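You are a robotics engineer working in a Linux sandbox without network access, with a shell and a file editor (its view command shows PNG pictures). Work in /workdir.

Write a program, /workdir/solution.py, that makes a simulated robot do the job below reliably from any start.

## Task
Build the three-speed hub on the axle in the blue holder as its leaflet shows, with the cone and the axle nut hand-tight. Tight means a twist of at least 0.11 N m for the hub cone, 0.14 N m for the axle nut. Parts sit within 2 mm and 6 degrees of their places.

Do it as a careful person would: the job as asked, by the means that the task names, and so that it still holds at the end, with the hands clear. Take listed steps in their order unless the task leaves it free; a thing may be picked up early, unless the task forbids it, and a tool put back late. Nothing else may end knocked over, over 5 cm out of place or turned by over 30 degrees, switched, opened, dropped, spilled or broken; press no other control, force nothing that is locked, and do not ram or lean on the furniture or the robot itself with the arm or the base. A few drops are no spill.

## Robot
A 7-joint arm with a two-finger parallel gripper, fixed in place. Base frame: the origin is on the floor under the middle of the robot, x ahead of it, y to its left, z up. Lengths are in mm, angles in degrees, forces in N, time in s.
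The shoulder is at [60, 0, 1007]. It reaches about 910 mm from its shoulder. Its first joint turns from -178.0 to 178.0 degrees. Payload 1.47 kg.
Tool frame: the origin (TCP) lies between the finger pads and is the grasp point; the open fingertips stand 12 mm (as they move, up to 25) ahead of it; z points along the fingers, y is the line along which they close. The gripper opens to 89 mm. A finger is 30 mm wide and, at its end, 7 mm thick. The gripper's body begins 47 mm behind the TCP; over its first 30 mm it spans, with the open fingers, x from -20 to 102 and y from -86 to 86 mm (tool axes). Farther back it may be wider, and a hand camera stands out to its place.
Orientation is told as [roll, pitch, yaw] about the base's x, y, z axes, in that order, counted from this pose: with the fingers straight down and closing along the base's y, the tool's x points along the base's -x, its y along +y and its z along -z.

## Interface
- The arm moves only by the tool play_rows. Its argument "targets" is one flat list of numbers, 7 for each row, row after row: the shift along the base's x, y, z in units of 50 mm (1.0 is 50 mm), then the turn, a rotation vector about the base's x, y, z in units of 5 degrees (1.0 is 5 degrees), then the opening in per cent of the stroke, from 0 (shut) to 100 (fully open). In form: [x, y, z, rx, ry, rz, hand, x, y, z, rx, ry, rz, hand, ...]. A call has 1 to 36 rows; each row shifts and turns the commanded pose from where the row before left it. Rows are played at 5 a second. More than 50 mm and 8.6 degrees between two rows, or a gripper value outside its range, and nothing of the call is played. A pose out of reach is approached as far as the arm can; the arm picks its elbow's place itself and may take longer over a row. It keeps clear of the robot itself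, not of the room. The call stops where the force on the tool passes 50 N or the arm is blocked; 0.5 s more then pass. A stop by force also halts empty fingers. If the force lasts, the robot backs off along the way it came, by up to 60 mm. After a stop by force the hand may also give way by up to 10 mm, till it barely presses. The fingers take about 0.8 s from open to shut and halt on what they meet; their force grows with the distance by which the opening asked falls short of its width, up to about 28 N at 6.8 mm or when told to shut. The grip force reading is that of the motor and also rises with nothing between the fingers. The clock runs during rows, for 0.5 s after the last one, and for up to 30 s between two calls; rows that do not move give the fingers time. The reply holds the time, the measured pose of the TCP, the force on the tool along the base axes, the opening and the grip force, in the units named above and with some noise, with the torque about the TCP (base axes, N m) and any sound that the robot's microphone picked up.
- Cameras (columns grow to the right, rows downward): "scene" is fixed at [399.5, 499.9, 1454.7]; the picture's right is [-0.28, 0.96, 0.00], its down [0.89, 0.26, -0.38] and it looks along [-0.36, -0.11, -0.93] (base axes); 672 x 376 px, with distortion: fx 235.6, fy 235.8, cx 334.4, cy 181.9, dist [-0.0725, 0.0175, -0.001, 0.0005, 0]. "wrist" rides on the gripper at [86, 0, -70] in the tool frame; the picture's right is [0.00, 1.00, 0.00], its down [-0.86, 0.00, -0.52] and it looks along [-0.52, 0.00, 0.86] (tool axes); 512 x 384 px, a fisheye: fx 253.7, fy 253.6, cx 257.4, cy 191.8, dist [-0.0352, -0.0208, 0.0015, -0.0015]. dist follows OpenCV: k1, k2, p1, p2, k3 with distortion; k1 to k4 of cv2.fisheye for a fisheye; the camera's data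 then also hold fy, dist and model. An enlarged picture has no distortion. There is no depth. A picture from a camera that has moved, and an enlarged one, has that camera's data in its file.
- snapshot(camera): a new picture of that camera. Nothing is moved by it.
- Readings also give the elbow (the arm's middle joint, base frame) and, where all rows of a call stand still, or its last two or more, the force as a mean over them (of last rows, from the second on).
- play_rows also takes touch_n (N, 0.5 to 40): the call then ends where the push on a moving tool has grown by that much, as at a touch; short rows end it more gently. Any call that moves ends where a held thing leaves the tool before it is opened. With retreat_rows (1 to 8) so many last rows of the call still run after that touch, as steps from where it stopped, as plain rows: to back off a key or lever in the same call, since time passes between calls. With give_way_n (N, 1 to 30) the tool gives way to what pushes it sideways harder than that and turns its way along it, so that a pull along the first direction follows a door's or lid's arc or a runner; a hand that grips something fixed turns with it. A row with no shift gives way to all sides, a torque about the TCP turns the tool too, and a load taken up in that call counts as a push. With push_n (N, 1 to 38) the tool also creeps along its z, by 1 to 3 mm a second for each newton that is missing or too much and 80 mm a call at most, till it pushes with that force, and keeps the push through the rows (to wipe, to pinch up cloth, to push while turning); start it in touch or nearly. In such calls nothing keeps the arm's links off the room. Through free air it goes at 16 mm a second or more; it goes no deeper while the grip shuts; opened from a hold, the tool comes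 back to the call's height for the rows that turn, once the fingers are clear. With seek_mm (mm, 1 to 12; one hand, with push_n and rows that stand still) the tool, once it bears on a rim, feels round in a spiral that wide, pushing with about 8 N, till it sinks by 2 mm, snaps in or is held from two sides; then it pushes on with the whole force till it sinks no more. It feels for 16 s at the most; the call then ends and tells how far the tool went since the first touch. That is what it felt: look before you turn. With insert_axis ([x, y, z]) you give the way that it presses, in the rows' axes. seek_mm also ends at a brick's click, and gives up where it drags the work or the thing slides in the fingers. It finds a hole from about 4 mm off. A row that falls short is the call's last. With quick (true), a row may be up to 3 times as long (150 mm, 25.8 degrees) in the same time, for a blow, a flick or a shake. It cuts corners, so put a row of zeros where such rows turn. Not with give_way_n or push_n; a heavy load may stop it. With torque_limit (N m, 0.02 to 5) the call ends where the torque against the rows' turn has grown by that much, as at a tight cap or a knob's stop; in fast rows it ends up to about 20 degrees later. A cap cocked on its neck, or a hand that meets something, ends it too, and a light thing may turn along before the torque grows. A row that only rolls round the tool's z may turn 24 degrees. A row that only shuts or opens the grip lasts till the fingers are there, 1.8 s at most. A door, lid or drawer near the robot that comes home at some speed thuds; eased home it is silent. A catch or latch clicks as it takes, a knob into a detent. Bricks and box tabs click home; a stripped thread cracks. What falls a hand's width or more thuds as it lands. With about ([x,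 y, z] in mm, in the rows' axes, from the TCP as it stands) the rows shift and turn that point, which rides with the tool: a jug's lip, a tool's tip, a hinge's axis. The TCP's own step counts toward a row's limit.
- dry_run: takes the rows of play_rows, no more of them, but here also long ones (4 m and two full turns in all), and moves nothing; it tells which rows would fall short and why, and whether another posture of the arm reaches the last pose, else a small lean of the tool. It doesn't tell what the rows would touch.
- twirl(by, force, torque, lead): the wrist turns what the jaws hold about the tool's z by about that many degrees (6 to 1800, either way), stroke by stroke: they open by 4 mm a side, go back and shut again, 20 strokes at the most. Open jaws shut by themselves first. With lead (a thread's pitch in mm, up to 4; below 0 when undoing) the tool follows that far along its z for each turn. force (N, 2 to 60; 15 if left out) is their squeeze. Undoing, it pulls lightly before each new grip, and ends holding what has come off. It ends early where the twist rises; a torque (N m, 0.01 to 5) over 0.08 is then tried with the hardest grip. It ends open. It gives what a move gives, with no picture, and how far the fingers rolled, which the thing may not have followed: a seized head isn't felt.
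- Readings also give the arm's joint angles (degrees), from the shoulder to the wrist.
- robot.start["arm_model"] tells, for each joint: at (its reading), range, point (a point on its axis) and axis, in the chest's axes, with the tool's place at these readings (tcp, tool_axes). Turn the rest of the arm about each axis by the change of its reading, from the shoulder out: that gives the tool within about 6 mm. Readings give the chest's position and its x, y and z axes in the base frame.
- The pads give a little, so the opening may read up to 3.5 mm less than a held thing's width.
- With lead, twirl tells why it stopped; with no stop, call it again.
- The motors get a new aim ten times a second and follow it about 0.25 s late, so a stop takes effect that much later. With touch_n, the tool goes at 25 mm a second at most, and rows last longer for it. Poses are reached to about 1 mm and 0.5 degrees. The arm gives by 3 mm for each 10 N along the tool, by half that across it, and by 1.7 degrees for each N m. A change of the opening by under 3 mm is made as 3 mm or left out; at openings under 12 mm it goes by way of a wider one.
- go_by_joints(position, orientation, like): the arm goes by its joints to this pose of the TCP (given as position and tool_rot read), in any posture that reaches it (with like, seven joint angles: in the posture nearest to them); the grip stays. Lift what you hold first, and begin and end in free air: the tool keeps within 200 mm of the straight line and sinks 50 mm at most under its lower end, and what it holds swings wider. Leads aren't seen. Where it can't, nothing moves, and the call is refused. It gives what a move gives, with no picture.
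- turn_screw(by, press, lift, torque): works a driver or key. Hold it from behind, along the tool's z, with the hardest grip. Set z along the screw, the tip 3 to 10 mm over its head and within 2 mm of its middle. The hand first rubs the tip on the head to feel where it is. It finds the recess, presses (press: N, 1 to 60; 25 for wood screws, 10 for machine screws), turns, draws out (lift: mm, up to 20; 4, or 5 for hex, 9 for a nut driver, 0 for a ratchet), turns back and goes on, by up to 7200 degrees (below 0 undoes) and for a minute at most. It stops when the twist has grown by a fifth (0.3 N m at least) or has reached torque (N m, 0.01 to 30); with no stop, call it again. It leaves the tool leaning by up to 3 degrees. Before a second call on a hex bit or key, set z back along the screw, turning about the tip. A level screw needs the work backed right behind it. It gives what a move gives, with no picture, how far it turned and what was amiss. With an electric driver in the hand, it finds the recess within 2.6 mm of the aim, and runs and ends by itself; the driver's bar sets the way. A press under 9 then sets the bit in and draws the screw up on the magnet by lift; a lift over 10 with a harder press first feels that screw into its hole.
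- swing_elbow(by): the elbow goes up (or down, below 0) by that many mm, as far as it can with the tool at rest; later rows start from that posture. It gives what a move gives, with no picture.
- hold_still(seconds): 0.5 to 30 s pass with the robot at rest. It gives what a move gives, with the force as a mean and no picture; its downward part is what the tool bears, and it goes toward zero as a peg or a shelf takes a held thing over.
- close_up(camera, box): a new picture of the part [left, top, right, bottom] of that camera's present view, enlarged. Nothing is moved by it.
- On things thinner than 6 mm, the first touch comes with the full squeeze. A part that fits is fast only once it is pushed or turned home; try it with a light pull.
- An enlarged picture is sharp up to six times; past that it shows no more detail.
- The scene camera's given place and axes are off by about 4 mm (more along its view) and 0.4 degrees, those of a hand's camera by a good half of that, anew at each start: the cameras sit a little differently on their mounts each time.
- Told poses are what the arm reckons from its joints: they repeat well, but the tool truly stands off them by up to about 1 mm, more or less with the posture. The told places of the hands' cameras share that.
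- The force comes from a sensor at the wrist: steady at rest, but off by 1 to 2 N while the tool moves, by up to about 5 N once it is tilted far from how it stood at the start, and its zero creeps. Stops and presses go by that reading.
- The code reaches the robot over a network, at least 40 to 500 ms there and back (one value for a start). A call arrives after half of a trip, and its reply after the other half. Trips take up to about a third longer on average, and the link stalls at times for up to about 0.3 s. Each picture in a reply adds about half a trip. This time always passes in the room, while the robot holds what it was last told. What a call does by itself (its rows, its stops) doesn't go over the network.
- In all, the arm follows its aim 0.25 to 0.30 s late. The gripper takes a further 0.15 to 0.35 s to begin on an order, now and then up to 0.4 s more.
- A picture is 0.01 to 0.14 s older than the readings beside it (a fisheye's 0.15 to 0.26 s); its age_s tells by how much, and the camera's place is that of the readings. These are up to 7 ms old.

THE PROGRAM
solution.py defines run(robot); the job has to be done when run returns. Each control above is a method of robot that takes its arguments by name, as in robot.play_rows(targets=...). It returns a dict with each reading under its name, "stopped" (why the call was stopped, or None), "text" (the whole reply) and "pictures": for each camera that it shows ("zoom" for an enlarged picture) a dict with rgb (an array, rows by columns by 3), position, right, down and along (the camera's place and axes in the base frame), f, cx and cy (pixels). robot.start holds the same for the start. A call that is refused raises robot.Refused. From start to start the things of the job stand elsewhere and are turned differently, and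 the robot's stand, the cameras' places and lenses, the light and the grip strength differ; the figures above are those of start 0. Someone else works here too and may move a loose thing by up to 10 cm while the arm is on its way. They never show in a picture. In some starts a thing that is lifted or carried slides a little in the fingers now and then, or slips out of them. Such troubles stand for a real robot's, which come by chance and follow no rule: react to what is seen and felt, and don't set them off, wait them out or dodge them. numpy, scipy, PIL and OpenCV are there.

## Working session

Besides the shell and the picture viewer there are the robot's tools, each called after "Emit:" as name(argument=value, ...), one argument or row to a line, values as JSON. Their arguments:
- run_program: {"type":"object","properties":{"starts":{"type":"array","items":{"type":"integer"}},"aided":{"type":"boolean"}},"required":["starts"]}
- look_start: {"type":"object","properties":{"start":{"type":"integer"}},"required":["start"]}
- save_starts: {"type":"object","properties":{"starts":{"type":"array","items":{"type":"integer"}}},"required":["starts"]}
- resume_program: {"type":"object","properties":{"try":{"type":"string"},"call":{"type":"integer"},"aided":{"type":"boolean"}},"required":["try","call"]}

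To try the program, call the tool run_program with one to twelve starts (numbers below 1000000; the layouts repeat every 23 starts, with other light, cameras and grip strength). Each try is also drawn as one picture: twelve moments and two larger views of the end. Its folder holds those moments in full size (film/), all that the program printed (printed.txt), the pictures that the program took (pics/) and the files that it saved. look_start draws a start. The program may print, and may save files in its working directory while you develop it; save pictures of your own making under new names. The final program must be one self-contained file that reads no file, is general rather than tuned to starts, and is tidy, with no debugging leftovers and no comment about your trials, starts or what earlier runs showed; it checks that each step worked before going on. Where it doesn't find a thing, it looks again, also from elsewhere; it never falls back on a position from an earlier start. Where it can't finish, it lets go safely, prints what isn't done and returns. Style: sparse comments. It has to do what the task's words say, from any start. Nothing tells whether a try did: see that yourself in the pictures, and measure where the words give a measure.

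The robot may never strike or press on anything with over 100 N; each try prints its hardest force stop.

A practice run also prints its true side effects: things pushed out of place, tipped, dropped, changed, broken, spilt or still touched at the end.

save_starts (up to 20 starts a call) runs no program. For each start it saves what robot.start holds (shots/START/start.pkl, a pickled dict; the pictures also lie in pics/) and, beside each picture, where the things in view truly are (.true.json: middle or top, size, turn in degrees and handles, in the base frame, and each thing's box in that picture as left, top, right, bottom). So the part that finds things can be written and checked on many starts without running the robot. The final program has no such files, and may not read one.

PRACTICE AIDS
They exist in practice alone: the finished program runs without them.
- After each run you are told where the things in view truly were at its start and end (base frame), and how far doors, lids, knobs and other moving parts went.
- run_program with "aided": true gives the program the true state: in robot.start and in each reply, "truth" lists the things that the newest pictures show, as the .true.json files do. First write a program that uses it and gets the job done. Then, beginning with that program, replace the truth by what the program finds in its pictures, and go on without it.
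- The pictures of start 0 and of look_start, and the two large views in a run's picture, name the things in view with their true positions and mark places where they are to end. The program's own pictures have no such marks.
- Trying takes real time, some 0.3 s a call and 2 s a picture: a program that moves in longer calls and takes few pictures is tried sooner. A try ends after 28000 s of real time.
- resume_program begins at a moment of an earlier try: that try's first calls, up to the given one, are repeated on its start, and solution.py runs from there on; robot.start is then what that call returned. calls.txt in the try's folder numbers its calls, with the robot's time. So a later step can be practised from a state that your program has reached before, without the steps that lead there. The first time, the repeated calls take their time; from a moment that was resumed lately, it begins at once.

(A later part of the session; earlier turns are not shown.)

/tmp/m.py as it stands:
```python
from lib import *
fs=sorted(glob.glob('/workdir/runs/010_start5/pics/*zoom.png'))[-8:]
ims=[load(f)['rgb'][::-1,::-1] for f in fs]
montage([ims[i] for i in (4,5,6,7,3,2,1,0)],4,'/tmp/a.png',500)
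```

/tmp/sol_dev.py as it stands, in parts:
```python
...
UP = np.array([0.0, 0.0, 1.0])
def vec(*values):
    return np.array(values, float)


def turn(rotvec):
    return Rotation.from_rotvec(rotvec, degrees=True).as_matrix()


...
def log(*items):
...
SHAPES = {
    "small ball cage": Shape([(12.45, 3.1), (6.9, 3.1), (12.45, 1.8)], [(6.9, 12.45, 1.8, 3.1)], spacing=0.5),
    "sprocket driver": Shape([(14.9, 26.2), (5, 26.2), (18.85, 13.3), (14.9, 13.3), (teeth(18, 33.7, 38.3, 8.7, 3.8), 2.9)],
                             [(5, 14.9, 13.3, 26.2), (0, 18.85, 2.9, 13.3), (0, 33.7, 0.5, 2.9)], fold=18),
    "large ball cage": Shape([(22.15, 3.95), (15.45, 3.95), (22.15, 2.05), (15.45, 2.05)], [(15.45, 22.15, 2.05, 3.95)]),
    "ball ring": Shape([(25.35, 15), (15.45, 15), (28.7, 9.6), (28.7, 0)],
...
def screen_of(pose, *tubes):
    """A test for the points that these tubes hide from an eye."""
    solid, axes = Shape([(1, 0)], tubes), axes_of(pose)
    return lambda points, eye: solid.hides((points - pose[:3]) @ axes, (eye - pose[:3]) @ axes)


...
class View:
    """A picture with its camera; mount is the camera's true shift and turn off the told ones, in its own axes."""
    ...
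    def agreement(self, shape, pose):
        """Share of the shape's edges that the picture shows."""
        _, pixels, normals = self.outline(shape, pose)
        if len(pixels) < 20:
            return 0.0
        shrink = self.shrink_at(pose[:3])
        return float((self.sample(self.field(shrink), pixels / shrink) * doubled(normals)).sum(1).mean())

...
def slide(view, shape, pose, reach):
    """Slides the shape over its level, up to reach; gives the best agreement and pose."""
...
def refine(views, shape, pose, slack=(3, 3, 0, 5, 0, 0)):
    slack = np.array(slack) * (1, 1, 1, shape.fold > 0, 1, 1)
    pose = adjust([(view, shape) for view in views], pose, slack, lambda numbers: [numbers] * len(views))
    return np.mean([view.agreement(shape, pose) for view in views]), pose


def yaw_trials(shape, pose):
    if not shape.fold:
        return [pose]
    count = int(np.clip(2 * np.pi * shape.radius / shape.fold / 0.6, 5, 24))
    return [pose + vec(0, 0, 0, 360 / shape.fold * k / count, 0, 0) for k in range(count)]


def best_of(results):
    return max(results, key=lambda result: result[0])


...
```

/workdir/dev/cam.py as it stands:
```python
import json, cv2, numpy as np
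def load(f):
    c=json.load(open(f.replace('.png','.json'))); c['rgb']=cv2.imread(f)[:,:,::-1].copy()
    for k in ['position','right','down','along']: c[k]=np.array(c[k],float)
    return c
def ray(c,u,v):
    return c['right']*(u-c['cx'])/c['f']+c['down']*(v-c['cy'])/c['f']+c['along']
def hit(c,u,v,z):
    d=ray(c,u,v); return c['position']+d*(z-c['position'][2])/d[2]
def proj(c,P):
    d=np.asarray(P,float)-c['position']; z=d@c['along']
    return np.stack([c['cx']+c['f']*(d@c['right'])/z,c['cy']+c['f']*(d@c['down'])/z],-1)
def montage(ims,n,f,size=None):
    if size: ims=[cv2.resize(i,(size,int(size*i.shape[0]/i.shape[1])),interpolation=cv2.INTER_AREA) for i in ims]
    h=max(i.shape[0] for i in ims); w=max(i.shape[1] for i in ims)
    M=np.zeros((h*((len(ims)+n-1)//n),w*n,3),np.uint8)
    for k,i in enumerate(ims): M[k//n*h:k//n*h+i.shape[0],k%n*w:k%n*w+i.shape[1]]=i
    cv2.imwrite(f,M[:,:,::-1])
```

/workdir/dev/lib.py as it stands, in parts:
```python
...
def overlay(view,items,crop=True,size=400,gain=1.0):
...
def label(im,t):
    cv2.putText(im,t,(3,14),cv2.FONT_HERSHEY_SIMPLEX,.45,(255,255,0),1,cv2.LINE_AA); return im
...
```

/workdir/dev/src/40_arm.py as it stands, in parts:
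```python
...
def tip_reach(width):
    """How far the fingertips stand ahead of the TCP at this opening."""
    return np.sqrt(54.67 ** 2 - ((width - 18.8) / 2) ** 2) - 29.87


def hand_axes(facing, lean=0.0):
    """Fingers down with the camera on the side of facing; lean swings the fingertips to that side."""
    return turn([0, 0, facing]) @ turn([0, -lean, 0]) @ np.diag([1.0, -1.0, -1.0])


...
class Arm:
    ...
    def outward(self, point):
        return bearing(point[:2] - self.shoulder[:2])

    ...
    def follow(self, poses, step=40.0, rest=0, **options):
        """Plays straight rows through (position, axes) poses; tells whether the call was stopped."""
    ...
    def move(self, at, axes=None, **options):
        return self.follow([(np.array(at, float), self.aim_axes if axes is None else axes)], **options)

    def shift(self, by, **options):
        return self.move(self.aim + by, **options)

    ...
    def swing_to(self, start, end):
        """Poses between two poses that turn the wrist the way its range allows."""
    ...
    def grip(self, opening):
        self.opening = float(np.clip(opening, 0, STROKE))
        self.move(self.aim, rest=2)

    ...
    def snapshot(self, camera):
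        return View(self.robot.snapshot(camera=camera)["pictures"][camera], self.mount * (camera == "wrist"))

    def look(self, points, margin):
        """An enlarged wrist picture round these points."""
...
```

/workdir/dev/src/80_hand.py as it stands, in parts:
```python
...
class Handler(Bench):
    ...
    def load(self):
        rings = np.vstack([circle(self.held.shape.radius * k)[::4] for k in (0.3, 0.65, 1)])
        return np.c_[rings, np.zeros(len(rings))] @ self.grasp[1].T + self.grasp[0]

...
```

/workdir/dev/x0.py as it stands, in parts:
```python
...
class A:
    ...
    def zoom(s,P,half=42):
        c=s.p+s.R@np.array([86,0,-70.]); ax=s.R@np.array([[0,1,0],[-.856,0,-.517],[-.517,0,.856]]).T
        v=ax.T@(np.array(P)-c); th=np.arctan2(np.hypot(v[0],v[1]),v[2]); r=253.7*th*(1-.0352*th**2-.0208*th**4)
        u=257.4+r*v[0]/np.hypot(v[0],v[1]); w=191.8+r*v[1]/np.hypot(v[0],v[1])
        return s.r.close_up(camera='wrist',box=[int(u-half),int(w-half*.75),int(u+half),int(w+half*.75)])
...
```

View /tmp/a.png

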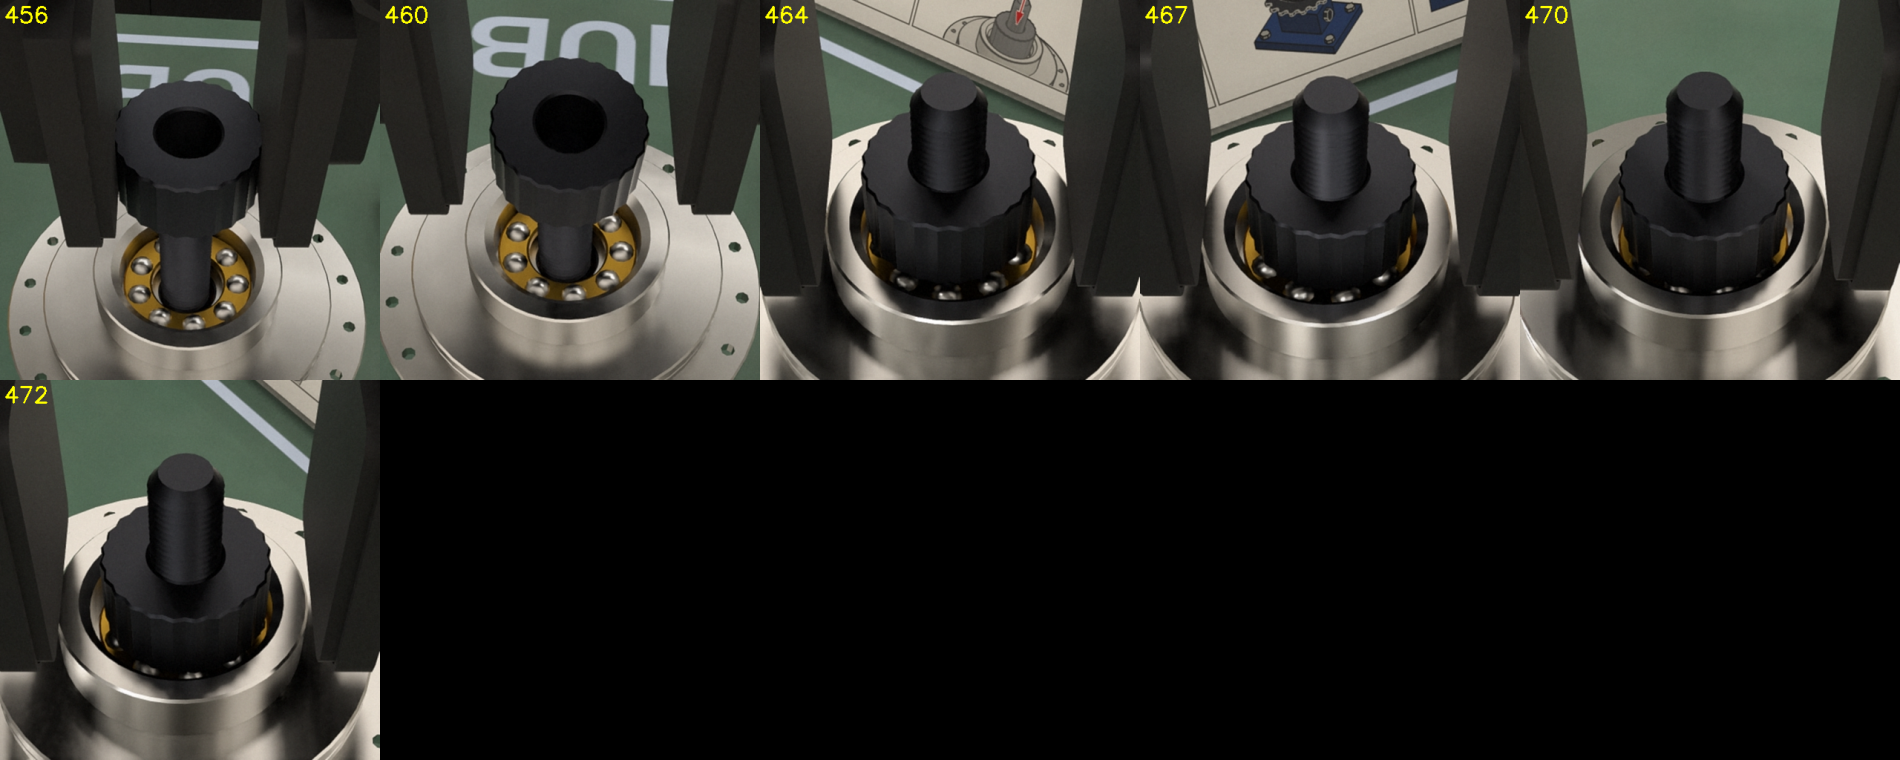

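```bash
cd /workdir/dev; grep -E "^seat|^inhand" ../runs/019_start20/log.txt | cut -c1-170; cat m.py lib.py build.py
```

```text
inhand 0.62 [-0.14 0.12 0.00 0.00] tip 0.55 [-0.01 0.29] 24.70 [-14 -1 18 126 0 55 0]
seat small ball cage [0.36 0.96 83.40] [0.36 0.71 -67.60]  [0.10 0.00 0.10] 24.70
inhand 0.50 [0.07 -0.03 0.00 0.03] tip 0.70 [0.41 0.23] 29.50 [-16 -7 19 129 3 57 -2]
seat sprocket driver [0.93 0.17 65.00] [0.51 -0.06 -86.00]  [0.50 -0.60 -2.00] 29.50
inhand 0.71 [0.18 -0.64 0.00 0.00] tip 0.63 [0.34 -0.25] 44.40 [6 3 19 125 -45 62 117]
seat large ball cage [0.63 0.08 54.87] [0.39 0.21 -96.10]  [0.00 0.10 0.40] 44.40
inhand 0.58 [0.24 -0.15 0.00 0.00] tip 0.60 [0.35 -0.32] 58.10 [7 3 18 125 -45 62 118]
seat ball ring [0.89 -0.15 51.68] [0.57 0.02 -99.30]  [-0.50 -0.40 2.10] 58.10
inhand 0.63 [-1.61 -0.12 0.00 0.00] tip 0.62 [0.10 0.09] 14.90 [-2 0 7 124 0 56 0]
seat clutch sleeve [-0.12 -0.08 80.20] [-0.14 -0.16 -70.80]  [0.40 -0.10 0.40] 14.90
inhand 0.51 [-0.14 -0.28 0.00 -0.18] tip 0.47 [0.34 -0.01] 34.10 [-3 -2 8 127 0 55 0]
seat sliding clutch [0.72 -0.19 80.20] [0.29 -0.19 -70.80]  [0.00 -0.20 0.00] 34.10
inhand 0.56 [-0.16 -0.03 0.00 -0.39] tip 0.57 [0.30 0.09] 49.70 [-4 -3 8 128 0 54 0]
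seat planet carrier [0.58 -0.29 86.70] [0.20 -0.34 -64.30]  [0.20 0.20 1.30] 49.70
inhand 0.48 [0.73 0.04 0.00 0.10] tip 0.64 [0.25 0.14] 14.90 [-3 0 7 124 0 56 0]
seat sun gear [0.97 -0.34 108.10] [0.76 -0.47 -42.90]  [0.40 0.30 0.30] 14.90
inhand 0.60 [0.56 -0.24 0.00 0.12] tip 0.65 [0.37 0.01] 13.70 [9 2 -1 121 0 56 60]
seat first [10.11 -11.71 101.00] [0.90 -0.10 0.90]
seat planet gear [9.35 -12.09 101.10] [0.03 -0.30 -49.90]  [1.30 0.10 2.20] 13.70
inhand 0.54 [-0.74 0.11 0.00 0.39] tip 0.63 [0.01 0.11] 13.70 [4 0 0 124 0 56 -3]
seat planet gear [-14.28 -1.48 100.20] [0.42 0.08 -50.80]  [0.50 -0.10 1.50] 13.70
inhand 0.44 [-0.02 0.15 0.00 0.32] tip 0.71 [-0.45 0.29] 13.70 [7 2 -6 121 0 56 -65]
seat planet gear [5.53 14.38 100.50] [0.05 0.48 -50.50]  [0.40 -0.20 2.30] 13.70
inhand 0.43 [0.14 0.37 0.00 0.00] tip 0.56 [0.30 0.60] 50.40 [13 -3 -9 128 0 55 0]
seat gear ring [0.61 0.73 90.80] [0.31 0.13 -60.20]  [0.50 -0.20 0.10] 50.40
inhand 0.57 [-0.06 0.13 0.00 0.28] tip 0.47 [-0.09 -0.10] 19.70 [7 0 -7 123 0 56 -59]
seat first [0.18 -0.03 105.80] [0.30 0.00 0.80]
seat carrier cover [0.48 -0.13 105.70] [0.51 0.07 -45.30]  [-0.60 -0.30 4.30] 19.70
inhand 0.62 [0.20 0.33 0.00 0.00] tip 0.57 [0.29 0.65] 21.60 [9 0 -4 125 0 55 0]
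seat first [0.37 0.21 112.90] [0.30 0.00 1.10]
seat thrust washer [0.37 0.51 112.90] [0.16 -0.13 -38.10] stopped in row 4: [0.40 0.00 1.10] 21.60
inhand 0.57 [0.28 0.08 0.00 0.00] tip 0.62 [-0.02 0.20] 36.00 [7 -9 -3 124 0 65 0]
seat first [-0.30 0.16 61.00] [0.50 -0.30 -2.20]
seat hub shell [-0.00 0.26 61.00] [0.16 0.07 -90.00] stopped in row 4: [0.00 -0.30 -1.40] 36.00
inhand 0.59 [0.37 0.42 0.00 0.00] tip 0.55 [0.42 0.30] 24.70 [6 -1 -2 126 0 55 0]
seat first [1.11 0.61 130.70] [0.70 -0.40 0.70]
seat small ball cage [1.17 0.50 130.70] [0.79 0.17 -20.30] stopped in row 5: [0.60 -0.20 1.10] 24.70
inhand 0.54 [0.32 -0.00 0.00 0.00] tip 0.46 [0.98 0.28] 22.80 [5 -1 -1 125 0 56 0]
seat first [0.92 0.08 149.70] [-0.20 -0.60 0.60]
seat hub cone [0.92 0.08 149.70] [-0.05 -0.31 -1.30] stopped in row 5: [-0.30 -0.60 0.40] 22.80
import sys,glob
from cam import *
d=sorted(glob.glob('/workdir/runs/'+sys.argv[1]+'*'))[-1]
fs=sorted(glob.glob(d+'/pics/*zoom.png'),key=lambda f:int(f.split('/')[-1].split('_')[0]))
sel=eval('fs['+sys.argv[2]+']') if ':' in sys.argv[2] else [f for k in sys.argv[2].split(',') for f in fs if int(f.split('/')[-1].split('_')[0])==int(k)]
ims=[]
for f in sel:
    im=load(f)['rgb'][::-1,::-1].copy(); cv2.putText(im,f.split('/')[-1][:-9],(5,30),0,1,(255,255,0),2); ims.append(im)
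montage(ims,int(sys.argv[3]),'/tmp/a.png',int(sys.argv[4]))
import sys, glob, time, pickle, json
sys.path.insert(0,'/workdir/dev')
from build import source
open('/tmp/sol_dev.py','w').write(source())
sys.path.insert(0,'/tmp')
sys.dont_write_bytecode=True
from sol_dev import *
from cam import load, montage
np.set_printoptions(precision=2,suppress=True,linewidth=160)
def overlay(view,items,crop=True,size=400,gain=1.0):
    P=[view.outline(s,p)[1] for s,p in items]; A=np.vstack(P)
    if crop and len(A):
        c=(A.min(0)+A.max(0))/2; h=(A.max(0)-A.min(0)).max()/2*1.12+4
    else: c=np.array(view.rgb.shape[1::-1])/2; h=c[0]
    k=size/(2*h); M=np.array([[k,0,size/2-k*c[0]],[0,k,size/2-k*c[1]]])
    im=cv2.warpAffine((255*(view.rgb/255.)**(1/gain)).astype('u1'),M,(size,size),flags=cv2.INTER_CUBIC)
    for px,col in zip(P,[(255,0,0),(0,255,255),(255,255,0),(255,0,255)]*20):
        for u,v in px@M[:,:2].T+M[:,2]: cv2.circle(im,(int(u*16),int(v*16)),10,col,-1,cv2.LINE_AA,4)
    return im[::-1,::-1].copy()
def label(im,t):
    cv2.putText(im,t,(3,14),cv2.FONT_HERSHEY_SIMPLEX,.45,(255,255,0),1,cv2.LINE_AA); return im
def close(V,sh,poses,sig):
    t=n=0
    for v,p in zip(V,poses):
        _,px,nr=v.outline(sh,p); sc=v.scale_at(p[:3]); g,w=v.nearest_edges(px,nr,max(2,2.5*sig*sc)); t+=(w*np.exp(-(g/sc/sig)**2)).sum(); n+=len(g)
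    return t/n
def descend(f,a,steps,fixed=()):
    a=np.array(a,float); b=f(a)
    for st in steps:
        for i in range(len(a)):
            if i in fixed: continue
            for sg in (1,-1):
                for _ in range(4):
                    c=a.copy(); c[i]+=sg*st; s=f(c)
                    if s>b: a,b=c,s
                    else: break
    return a,b
import glob,sys
def source(extra=()):
    return ''.join(open(f).read() for f in sorted(glob.glob('/workdir/dev/src/*.py')))+''.join('\n\n'+open('/workdir/dev/'+f).read() for f in extra)
if __name__=='__main__':
    open('/workdir/solution.py','w').write(source(sys.argv[1:]).rstrip()+'\n')
```

```bash
cd /workdir/dev; cat > t_b.py <<'EOF'
def run(robot):
    robot.start['pictures']=robot.snapshot(camera='wrist')['pictures']
    arm=Arm(robot); arm.opening=13.7; arm.mount=vec(0.10,0.68,0.10,-0.09,0.11,-0.18); axle=vec(540.9,35.5,740.9); z=126
    for k in range(3):
        arm.shift(-1.2*UP,step=1,rest=3); log('push',arm.at-axle,arm.reply['mean force'])
    arm.move(np.r_[axle[:2],axle[2]+130.5+tip_reach(22.7)],step=1.5,touch_n=4)
    log(arm.at-axle, arm.force,arm.stopped)
    out=arm.outward(axle); at=axle+vec(0.2,0.1,130.8+tip_reach(22.7))
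    for k in range(6):
        arm.grip(31)
        arm.follow(arm.swing_to((at,arm.aim_axes),(at,hand_axes(out+135))),rest=1)
        v=arm.look(axle+132*UP,25)
        s,p=best_of(refine([v],SHAPES['hub cone'],np.r_[axle+k*UP,0,0,0],(.2,.2,3,0,0,0)) for k in np.arange(z-3,z+1,1.0)); z=p[2]-axle[2]
        log('cone',s,p[:3]-axle,arm.at-axle,arm.joints,arm.reply['ft_torque'])
        arm.grip(14); log('grip',arm.width,arm.force,arm.reply['ft_torque'])
        arm.follow(arm.swing_to((at,arm.aim_axes),(at-1*UP,hand_axes(out-130))),torque_limit=0.06)
        log('stroke',arm.at-axle,arm.joints,arm.force,arm.reply['ft_torque'],arm.stopped)
        if arm.stopped: break
    for k in range(12):
        arm.move(arm.aim,turn([0,0,-3])@arm.aim_axes,rest=1)
        log('more',arm.reply['tool_rot'][2],arm.force,arm.reply['ft_torque'],arm.reply.get('sound'))
        if abs(arm.reply['ft_torque'][2])>0.3: break
    log(arm.reply['text'])
    r=robot.snapshot(camera='wrist')
    log(str(r['truth'])[:1800])
EOF
python3 build.py t_b.py
```

```text
(no output)
```

Emit:
resume_program(
  try="019_start20",
  call=409,
  aided=true,
)

```text
start 20: the program ran to its end; ended at 796 s after 41 calls; force stops 0; side effects: hub cone is still touched; picture: runs/022_start20/film.png
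truly, at the start (base frame, mm): small ball cage middle [414.0, 273.0, 761.0], turned -84.0 degrees; sprocket driver middle [496.0, 369.0, 753.0], turned 118.0 degrees; large ball cage middle [632.0, 16.0, 743.0], turned -144.0 degrees; ball ring middle [519.0, 218.0, 747.0], turned -177.0 degrees; clutch sleeve middle [687.0, 281.0, 745.0], turned -113.0 degrees; sliding clutch middle [611.0, 171.0, 744.0], turned 8.0 degrees; planet carrier middle [465.0, 35.0, 751.0], turned 59.0 degrees; planet gear middle [341.0, -139.0, 744.0], turned 125.0 degrees; planet gear middle [356.0, 103.0, 744.0], turned -171.0 degrees; gear ring middle [428.0, -189.0, 746.0], turned 117.0 degrees; carrier cover middle [475.0, -72.0, 745.0], turned 88.0 degrees; thrust washer middle [424.0, 181.0, 760.0], turned -84.0 degrees; hub shell middle [574.0, -83.0, 774.0], turned 112.0 degrees; small ball cage middle [419.0, 227.0, 761.0], turned -84.0 degrees; lock washer middle [429.0, 135.0, 760.0], turned -84.0 degrees; hub cone middle [541.0, -240.0, 747.0], turned -170.0 degrees
truly, at the end (base frame, mm): sprocket driver middle [540.0, 35.0, 795.0], turned 85.0 degrees; hub shell middle [540.0, 35.0, 835.0], turned 125.0 degrees; small ball cage middle [540.0, 35.0, 862.0], turned -109.0 degrees; lock washer middle [429.0, 135.0, 760.0], turned -84.0 degrees; hub cone middle [540.0, 35.0, 870.0], turned -129.0 degrees; axle nut middle [406.0, -89.0, 744.0], turned -69.0 degrees; hub leaflet middle [789.0, 35.0, 873.0], turned -90.0 degrees; long peg board middle [422.0, 204.0, 751.0], turned -84.0 degrees
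```

```bash
cd /workdir/dev; cat ../runs/022_start20/log.txt
```

```text
push [0.30 -0.30 179.50] [-2.53 -1.34 3.04]
push [-0.10 -0.20 177.10] [-1.54 -0.81 2.81]
push [0.10 -0.10 176.20] [-2.93 -1.46 1.60]
[-0.20 -0.30 174.90] [-0.60 -0.70 0.80] stopped in row 3: the force on the tool changed by as much as was asked; the commanded pose now lies on the row's line, as far along as the tool got
cone 0.33 [-0.21 -0.24 124.41] [0.60 0.20 155.80] [-2.40 6.90 6.70 120.90 -0.90 51.90 -134.60] [0.09 0.08 -0.01]
grip 22.80 [-1.40 -2.80 1.10] [0.03 0.08 0.01]
stroke [0.10 0.00 155.00] [12.30 7.30 -8.40 120.40 1.50 52.60 129.00] [-2.50 -1.90 0.40] [0.04 0.15 0.00] None
cone 0.29 [-0.21 -0.28 124.35] [0.60 0.20 156.40] [-3.30 7.10 7.70 120.60 -1.10 52.40 -134.40] [0.10 0.06 -0.01]
grip 22.80 [-2.00 -3.10 0.80] [-0.04 0.12 0.00]
stroke [0.00 -0.20 155.70] [11.30 7.30 -7.40 120.20 1.40 52.90 128.80] [-2.10 -2.40 0.80] [0.02 0.07 0.01] None
cone 0.33 [-0.31 -0.20 123.39] [0.50 0.90 157.40] [-3.80 7.00 8.30 120.40 -1.00 52.60 -134.30] [0.07 0.02 -0.01]
grip 22.80 [-1.90 -2.30 1.50] [0.02 0.11 0.00]
stroke [0.00 -0.40 156.40] [10.70 7.30 -6.80 120.10 1.30 53.20 128.90] [-2.20 -1.50 0.60] [-0.02 0.08 0.01] None
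cone 0.26 [-0.18 -0.23 122.43] [0.40 0.40 158.30] [-4.00 6.90 8.40 120.50 -1.10 52.60 -134.10] [0.07 0.08 -0.02]
grip 22.80 [-1.60 -2.10 1.50] [0.00 0.14 -0.03]
stroke [-0.10 -0.30 157.60] [10.20 7.10 -6.30 120.20 1.00 53.10 126.90] [-1.00 -0.60 1.00] [-0.02 0.06 -0.08] stopped in row 36: the torque grew by the amount asked; the commanded pose is now the measured one
more 53.70 [0.10 -0.70 0.90] [0.06 0.09 0.07] None
more 50.90 [0.20 -0.60 1.00] [0.05 0.07 0.10] None
more 47.70 [0.50 -0.60 0.50] [0.06 0.10 0.09] None
more 44.90 [0.60 -0.50 1.10] [0.05 0.08 0.13] None
more 41.90 [0.60 -0.60 1.10] [0.03 0.08 0.16] None
more 38.80 [0.40 -1.10 0.90] [0.07 0.09 0.16] None
more 35.70 [0.70 -0.30 0.90] [0.03 0.10 0.04] None
more 32.90 [0.80 -0.40 1.00] [0.05 0.07 0.12] None
more 29.70 [0.60 0.00 0.80] [0.04 0.08 0.08] None
more 26.70 [0.90 0.00 1.00] [0.06 0.06 0.10] None
more 23.80 [0.10 -0.10 0.70] [0.03 0.05 0.14] None
more 20.80 [0.20 -0.60 1.00] [0.05 0.08 0.16] None
time: 796.4
position: [540.8, 35.1, 898.4]
tool_rot: [0.4, 0.1, 20.8]
force: [0.2, -0.6, 1.0]
ft_torque: [0.05, 0.08, 0.16]
grip_width: 22.8
grip_force: 27.4
joint angles: [12.2, 7.0, -8.3, 120.3, 1.6, 52.9, 162.1]
elbow: [146.8, 11.1, 1291.1]
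joints allow a turn about the tool's z of: [10.0, -340.0]
chest position: [-0.1, 0.1, 1007.1]
chest axes: [[1.0, 0.0, 0.0], [0.0, 1.0, 0.0], [0.0, 0.0, 1.0]]
[{'name': 'sprocket driver', 'centre': [540.0, 35.0, 795.0], 'size': [74.0, 74.0, 26.0], 'yaw': 85.0, 'tilt': 0, 'foot_top_z': [782.0, 808.0]}, {'name': 'hub shell', 'centre': [540.0, 35.0, 835.0], 'size': [73.0, 73.0, 67.0], 'yaw': 125.0, 'tilt': 0, 'foot_top_z': [801.0, 868.0]}, {'name': 'small ball cage', 'centre': [540.0, 35.0, 862.0], 'size': [25.0, 25.0, 5.0], 'yaw': -109.0, 'tilt': 0, 'foot_top_z': [860.0, 865.0]}, {'name': 'lock washer', 'centre': [429.0, 135.0, 760.0], 'size': [20.0, 20.0, 2.0], 'yaw': -84.0, 'tilt': 0, 'foot_top_z': [759.0, 761.0]}, {'name': 'hub cone', 'centre': [540.0, 35.0, 870.0], 'size': [23.0, 23.0, 15.0], 'yaw': -129.0, 'tilt': 0, 'foot_top_z': [862.0, 877.0]}, {'name': 'axle nut', 'centre': [406.0, -89.0, 744.0], 'size': [17.0, 20.0, 8.0], 'yaw': -69.0, 'tilt': 0, 'foot_top_z': [740.0, 748.0]}, {'name': 'hub leaflet', 'centre': [789.0, 35.0, 873.0], 'size': [420.0, 193.0, 265.0], 'yaw': -90.0, 'tilt': 0, 'foot_top_z': [740.0, 1005.0]}, {'name': 'long peg board', 'centre': [422.0, 204.0, 751.0], 'size': [184.0, 48.0, 23.0], 'yaw': -84.0, 'tilt': 0, 'foot_top_z': [740.0, 763.0]}]
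```

```bash
cd /workdir/dev; tail -45 ../runs/022_start20/calls.txt | cut -c1-260 | head -16; cat data.py x3.py
```

```text
406 690.4 s play_rows
407 692.1 s play_rows
408 693.6 s play_rows
409 693.6 s close_up
410 693.7 s snapshot
411 695.3 s play_rows
412 696.9 s play_rows
413 698.6 s play_rows
414 699.8 s play_rows
415 701.4 s play_rows
416 706.0 s play_rows
417 706.0 s close_up
418 707.9 s play_rows
419 716.5 s play_rows
420 718.1 s play_rows
421 722.5 s play_rows
from lib import *
import re
def run_dir(n):
    return sorted(glob.glob(f'/workdir/runs/01[012]_start{n}'))[-1]
def survey(n):
    d=run_dir(n); l=[x for x in open(d+'/log.txt') if x.startswith('mount')][0]
    m,p=[np.array(g.split(),float) for g in re.findall(r'\[([^\]]*)\]',l)[:2]]
    return [View(load(f),m) for f in sorted(glob.glob(d+'/pics/*zoom.png'))[-8:]],p
def truth(n):
    T={}
    for f in glob.glob(f'/workdir/shots/{n}/pics/*.true.json'):
        for t in json.load(open(f))['things']:
            if 'centre' in t: T[(t['name'],tuple(t['centre']))]=t
    return list(T.values())
from data import *
import collections
NEED=collections.Counter({k:{'planet gear':3,'small ball cage':2}.get(k,1) for k in SHAPES})
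for n in map(int,sys.argv[1:]):
    V,p=survey(n); t0=time.time(); T=truth(n); A=[]
    solid=Shape([(1,0)],[(0,30,0,30),(0,13,0,50),(0,6,0,152)])
    for v in V:
        v.screens.append(lambda P,e: solid.hides(P.reshape(-1,3)-p[:3],e-p[:3]).reshape(P.shape[:-1]) if P.size<20000 else False&(P[...,0]>0))
        A+=parts_in(v,mat_colour(v),p[2])
    A=distinct(A); C=collections.Counter(a.name for a in A)
    loc=lambda q:((q[:3]-p[:3])@turn([0,0,p[3]]))[:2].round()
    print(n,round(time.time()-t0,1),'missing',dict(NEED-C),'extra',[(a.name,round(float(a.score),2),*loc(a.pose).tolist()) for a in A if (C-NEED)[a.name]],'off',[t['name'] for t in T if t['name'] in SHAPES and not any(a.name==t['name'] and apart(a.pose,t['centre'])<3 for a in A)])
```

```bash
cd /workdir/dev
cat > x6.py <<'EOF'
from lib import *
d='/workdir/runs/019_start20'
m=vec(0.10,0.68,0.10,-0.09,0.11,-0.18); axle=vec(540.9,35.5,740.9)
fs=sorted(glob.glob(d+'/pics/*zoom.png'),key=lambda f:int(f.split('/')[-1].split('_')[0]))
V=[View(load(f),m) for f in [fs[5]]+fs[16::3]]
S=[("small ball cage",45.7),("sprocket driver",42),("large ball cage",55.3),("ball ring",51.7),("clutch sleeve",68.2),("sliding clutch",78.7),("planet carrier",86.6),("sun gear",92.5)]+[("planet gear",92.5)]*3+[("gear ring",89.3),("carrier cover",101.6),("thrust washer",112),("hub shell",61.2),("small ball cage",119.5)]
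off={8:(9.35,-12.09),9:(-14.28,-1.48),10:(5.53,14.38)}
ims=[]
for i,(n,z) in enumerate(S):
    p0=np.r_[axle+np.r_[off.get(i,(0,0)),z],0,0,0]; R=[]
    for v in V[i:i+2]:
        v.screens=[screen_of(np.r_[axle,0,0,0],(0,4.9,40,151))]
        R.append(best_of(refine([v],SHAPES[n],t,(.5,.5,1,5,2,2)) for t in [best_of(slide(v,SHAPES[n],t,1.2) for t in yaw_trials(SHAPES[n],p0))[1]]))
    print(n,'before %.2f after %.2f'%(R[0][0],R[1][0]),R[1][1]-p0,'same %.2f'%V[i].agreement(SHAPES[n],R[1][1]))
    ims.append(label(overlay(v,[(SHAPES[n],R[1][1])],size=300),n))
montage(ims,6,'/tmp/a.png',300)
EOF
python3 x6.py
```

```text
small ball cage before 0.30 after 0.76 [-0.05 -0.44  0.48  0.    0.43  0.26] same 0.16
sprocket driver before 0.06 after 0.64 [-0.14  0.21 -0.23  5.57  0.2  -0.13] same 0.04
large ball cage before 0.21 after 0.57 [ 0.25  0.05 -0.03  0.    0.19  0.71] same 0.19
ball ring before 0.13 after 0.61 [ 0.24  0.09  0.34  0.   -0.01  0.57] same 0.06
clutch sleeve before 0.04 after 0.71 [-0.4   0.05  0.2   0.    0.09  0.54] same -0.02
sliding clutch before 0.09 after 0.57 [-0.49  0.09 -0.25  4.77 -0.41  2.26] same 0.01
planet carrier before 0.10 after 0.65 [ 0.3  -0.11  0.45 67.12 -0.03  0.34] same 0.00
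sun gear before 0.03 after 0.39 [-0.67 -0.16 -0.14 16.93  0.2   0.64] same 0.00
planet gear before 0.07 after 0.00 [0. 0. 0. 0. 0. 0.] same 0.01
planet gear before 0.00 after 0.00 [0. 0. 0. 0. 0. 0.] same 0.00
planet gear before 0.00 after 0.00 [0. 0. 0. 0. 0. 0.] same 0.00
gear ring before 0.00 after 0.00 [0. 0. 0. 0. 0. 0.] same 0.00
carrier cover before 0.00 after 0.00 [0. 0. 0. 0. 0. 0.] same 0.00
thrust washer before 0.00 after 0.00 [0. 0. 0. 0. 0. 0.] same 0.00
hub shell before 0.00 after 0.00 [0. 0. 0. 0. 0. 0.] same 0.00
small ball cage before 0.00 after 0.00 [0. 0. 0. 0. 0. 0.] same 0.00
```

View /tmp/a.png

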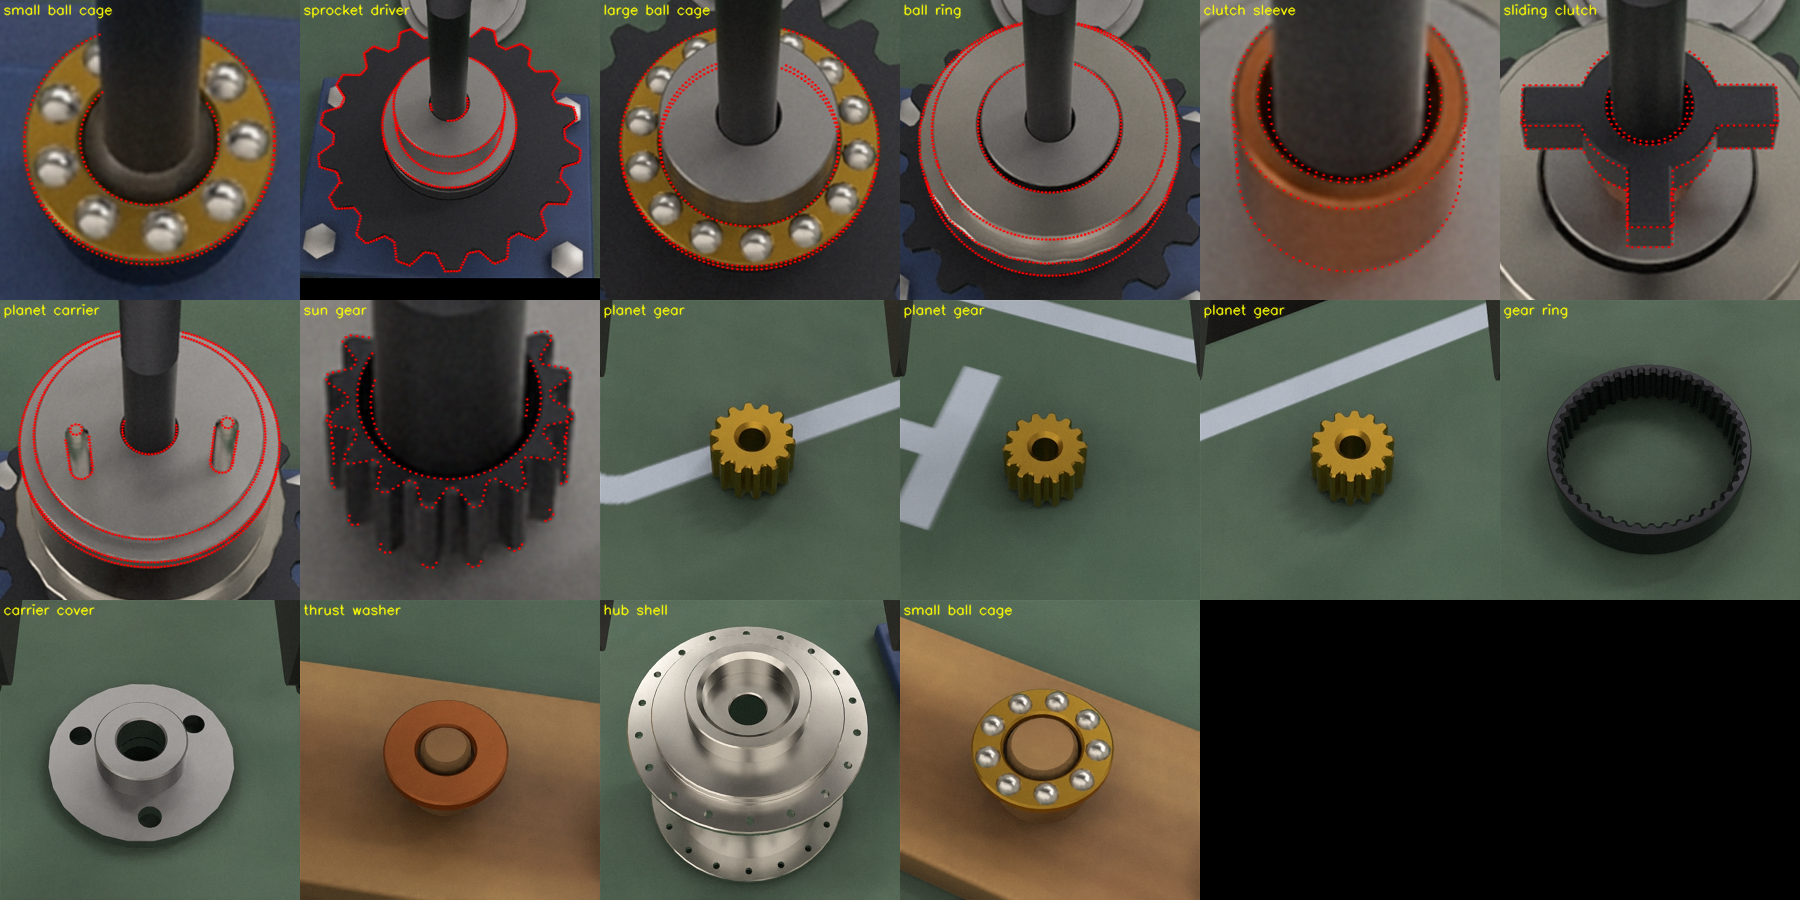

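```bash
cd /workdir/dev; grep -n -B6 -A3 LOST ../runs/019_start20/log.txt | cut -c1-150; python3 - <<'EOF'
import re
s=open('x6.py').read()
s=s.replace("V=[View(load(f),m) for f in [fs[5]]+fs[16::3]]","V=[View(load(f),m) for f in fs]; V=[v for v in V if np.linalg.norm(v.eye-V[16].eye)<8]")
s=s.replace("montage(ims,6,'/tmp/a.png',300)","montage(ims[8:],4,'/tmp/a.png',300)")
open('x6.py','w').write(s)
EOF
python3 x6.py | tail -8
```

```text
101-travel 165.75 [635.77 -240.68 806.65]
102-near planet gear 0.02 [634.16 -242.62 740.90 20.77 0.00 0.00]
103-down [0.24 -0.38 0.35] None [0.40 0.00 0.40]
104-shut 6.00 0.00 [0.60 0.00 0.20] [0.04 -0.58 0.55]
105-lifted 6.00 [0.70 0.00 0.30] None
106-travel 190.75 [523.06 58.59 926.20]
107:LOST
108-travel 185.15 [577.30 -216.23 999.91]
109-plan planet gear [0.00 -22.25 0]
110-travel 65.75 [683.72 -255.12 806.65]
planet gear before 0.07 after 0.39 [0.13 0.11 0.6  1.39 0.55 0.41] same 0.01
planet gear before 0.13 after 0.46 [-0.48 -0.76  0.31 19.55 -0.59  0.41] same 0.04
planet gear before 0.05 after 0.44 [-0.52 -0.42  0.74 11.62 -0.3   0.4 ] same 0.00
gear ring before 0.25 after 0.52 [0.06 0.6  1.3  0.   0.64 0.21] same 0.18
carrier cover before 0.11 after 0.66 [ 0.55  0.25  2.18 67.57  0.12  0.33] same 0.11
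thrust washer before 0.35 after 0.75 [-0.16  0.37  0.68  0.    0.06  1.05] same 0.16
hub shell before 0.04 after 0.59 [-0.03  0.38  0.83  0.    0.05  0.01] same 0.03
small ball cage before 0.38 after 0.54 [-1.59  0.18 -0.62  0.    0.56 -2.96] same 0.39
```

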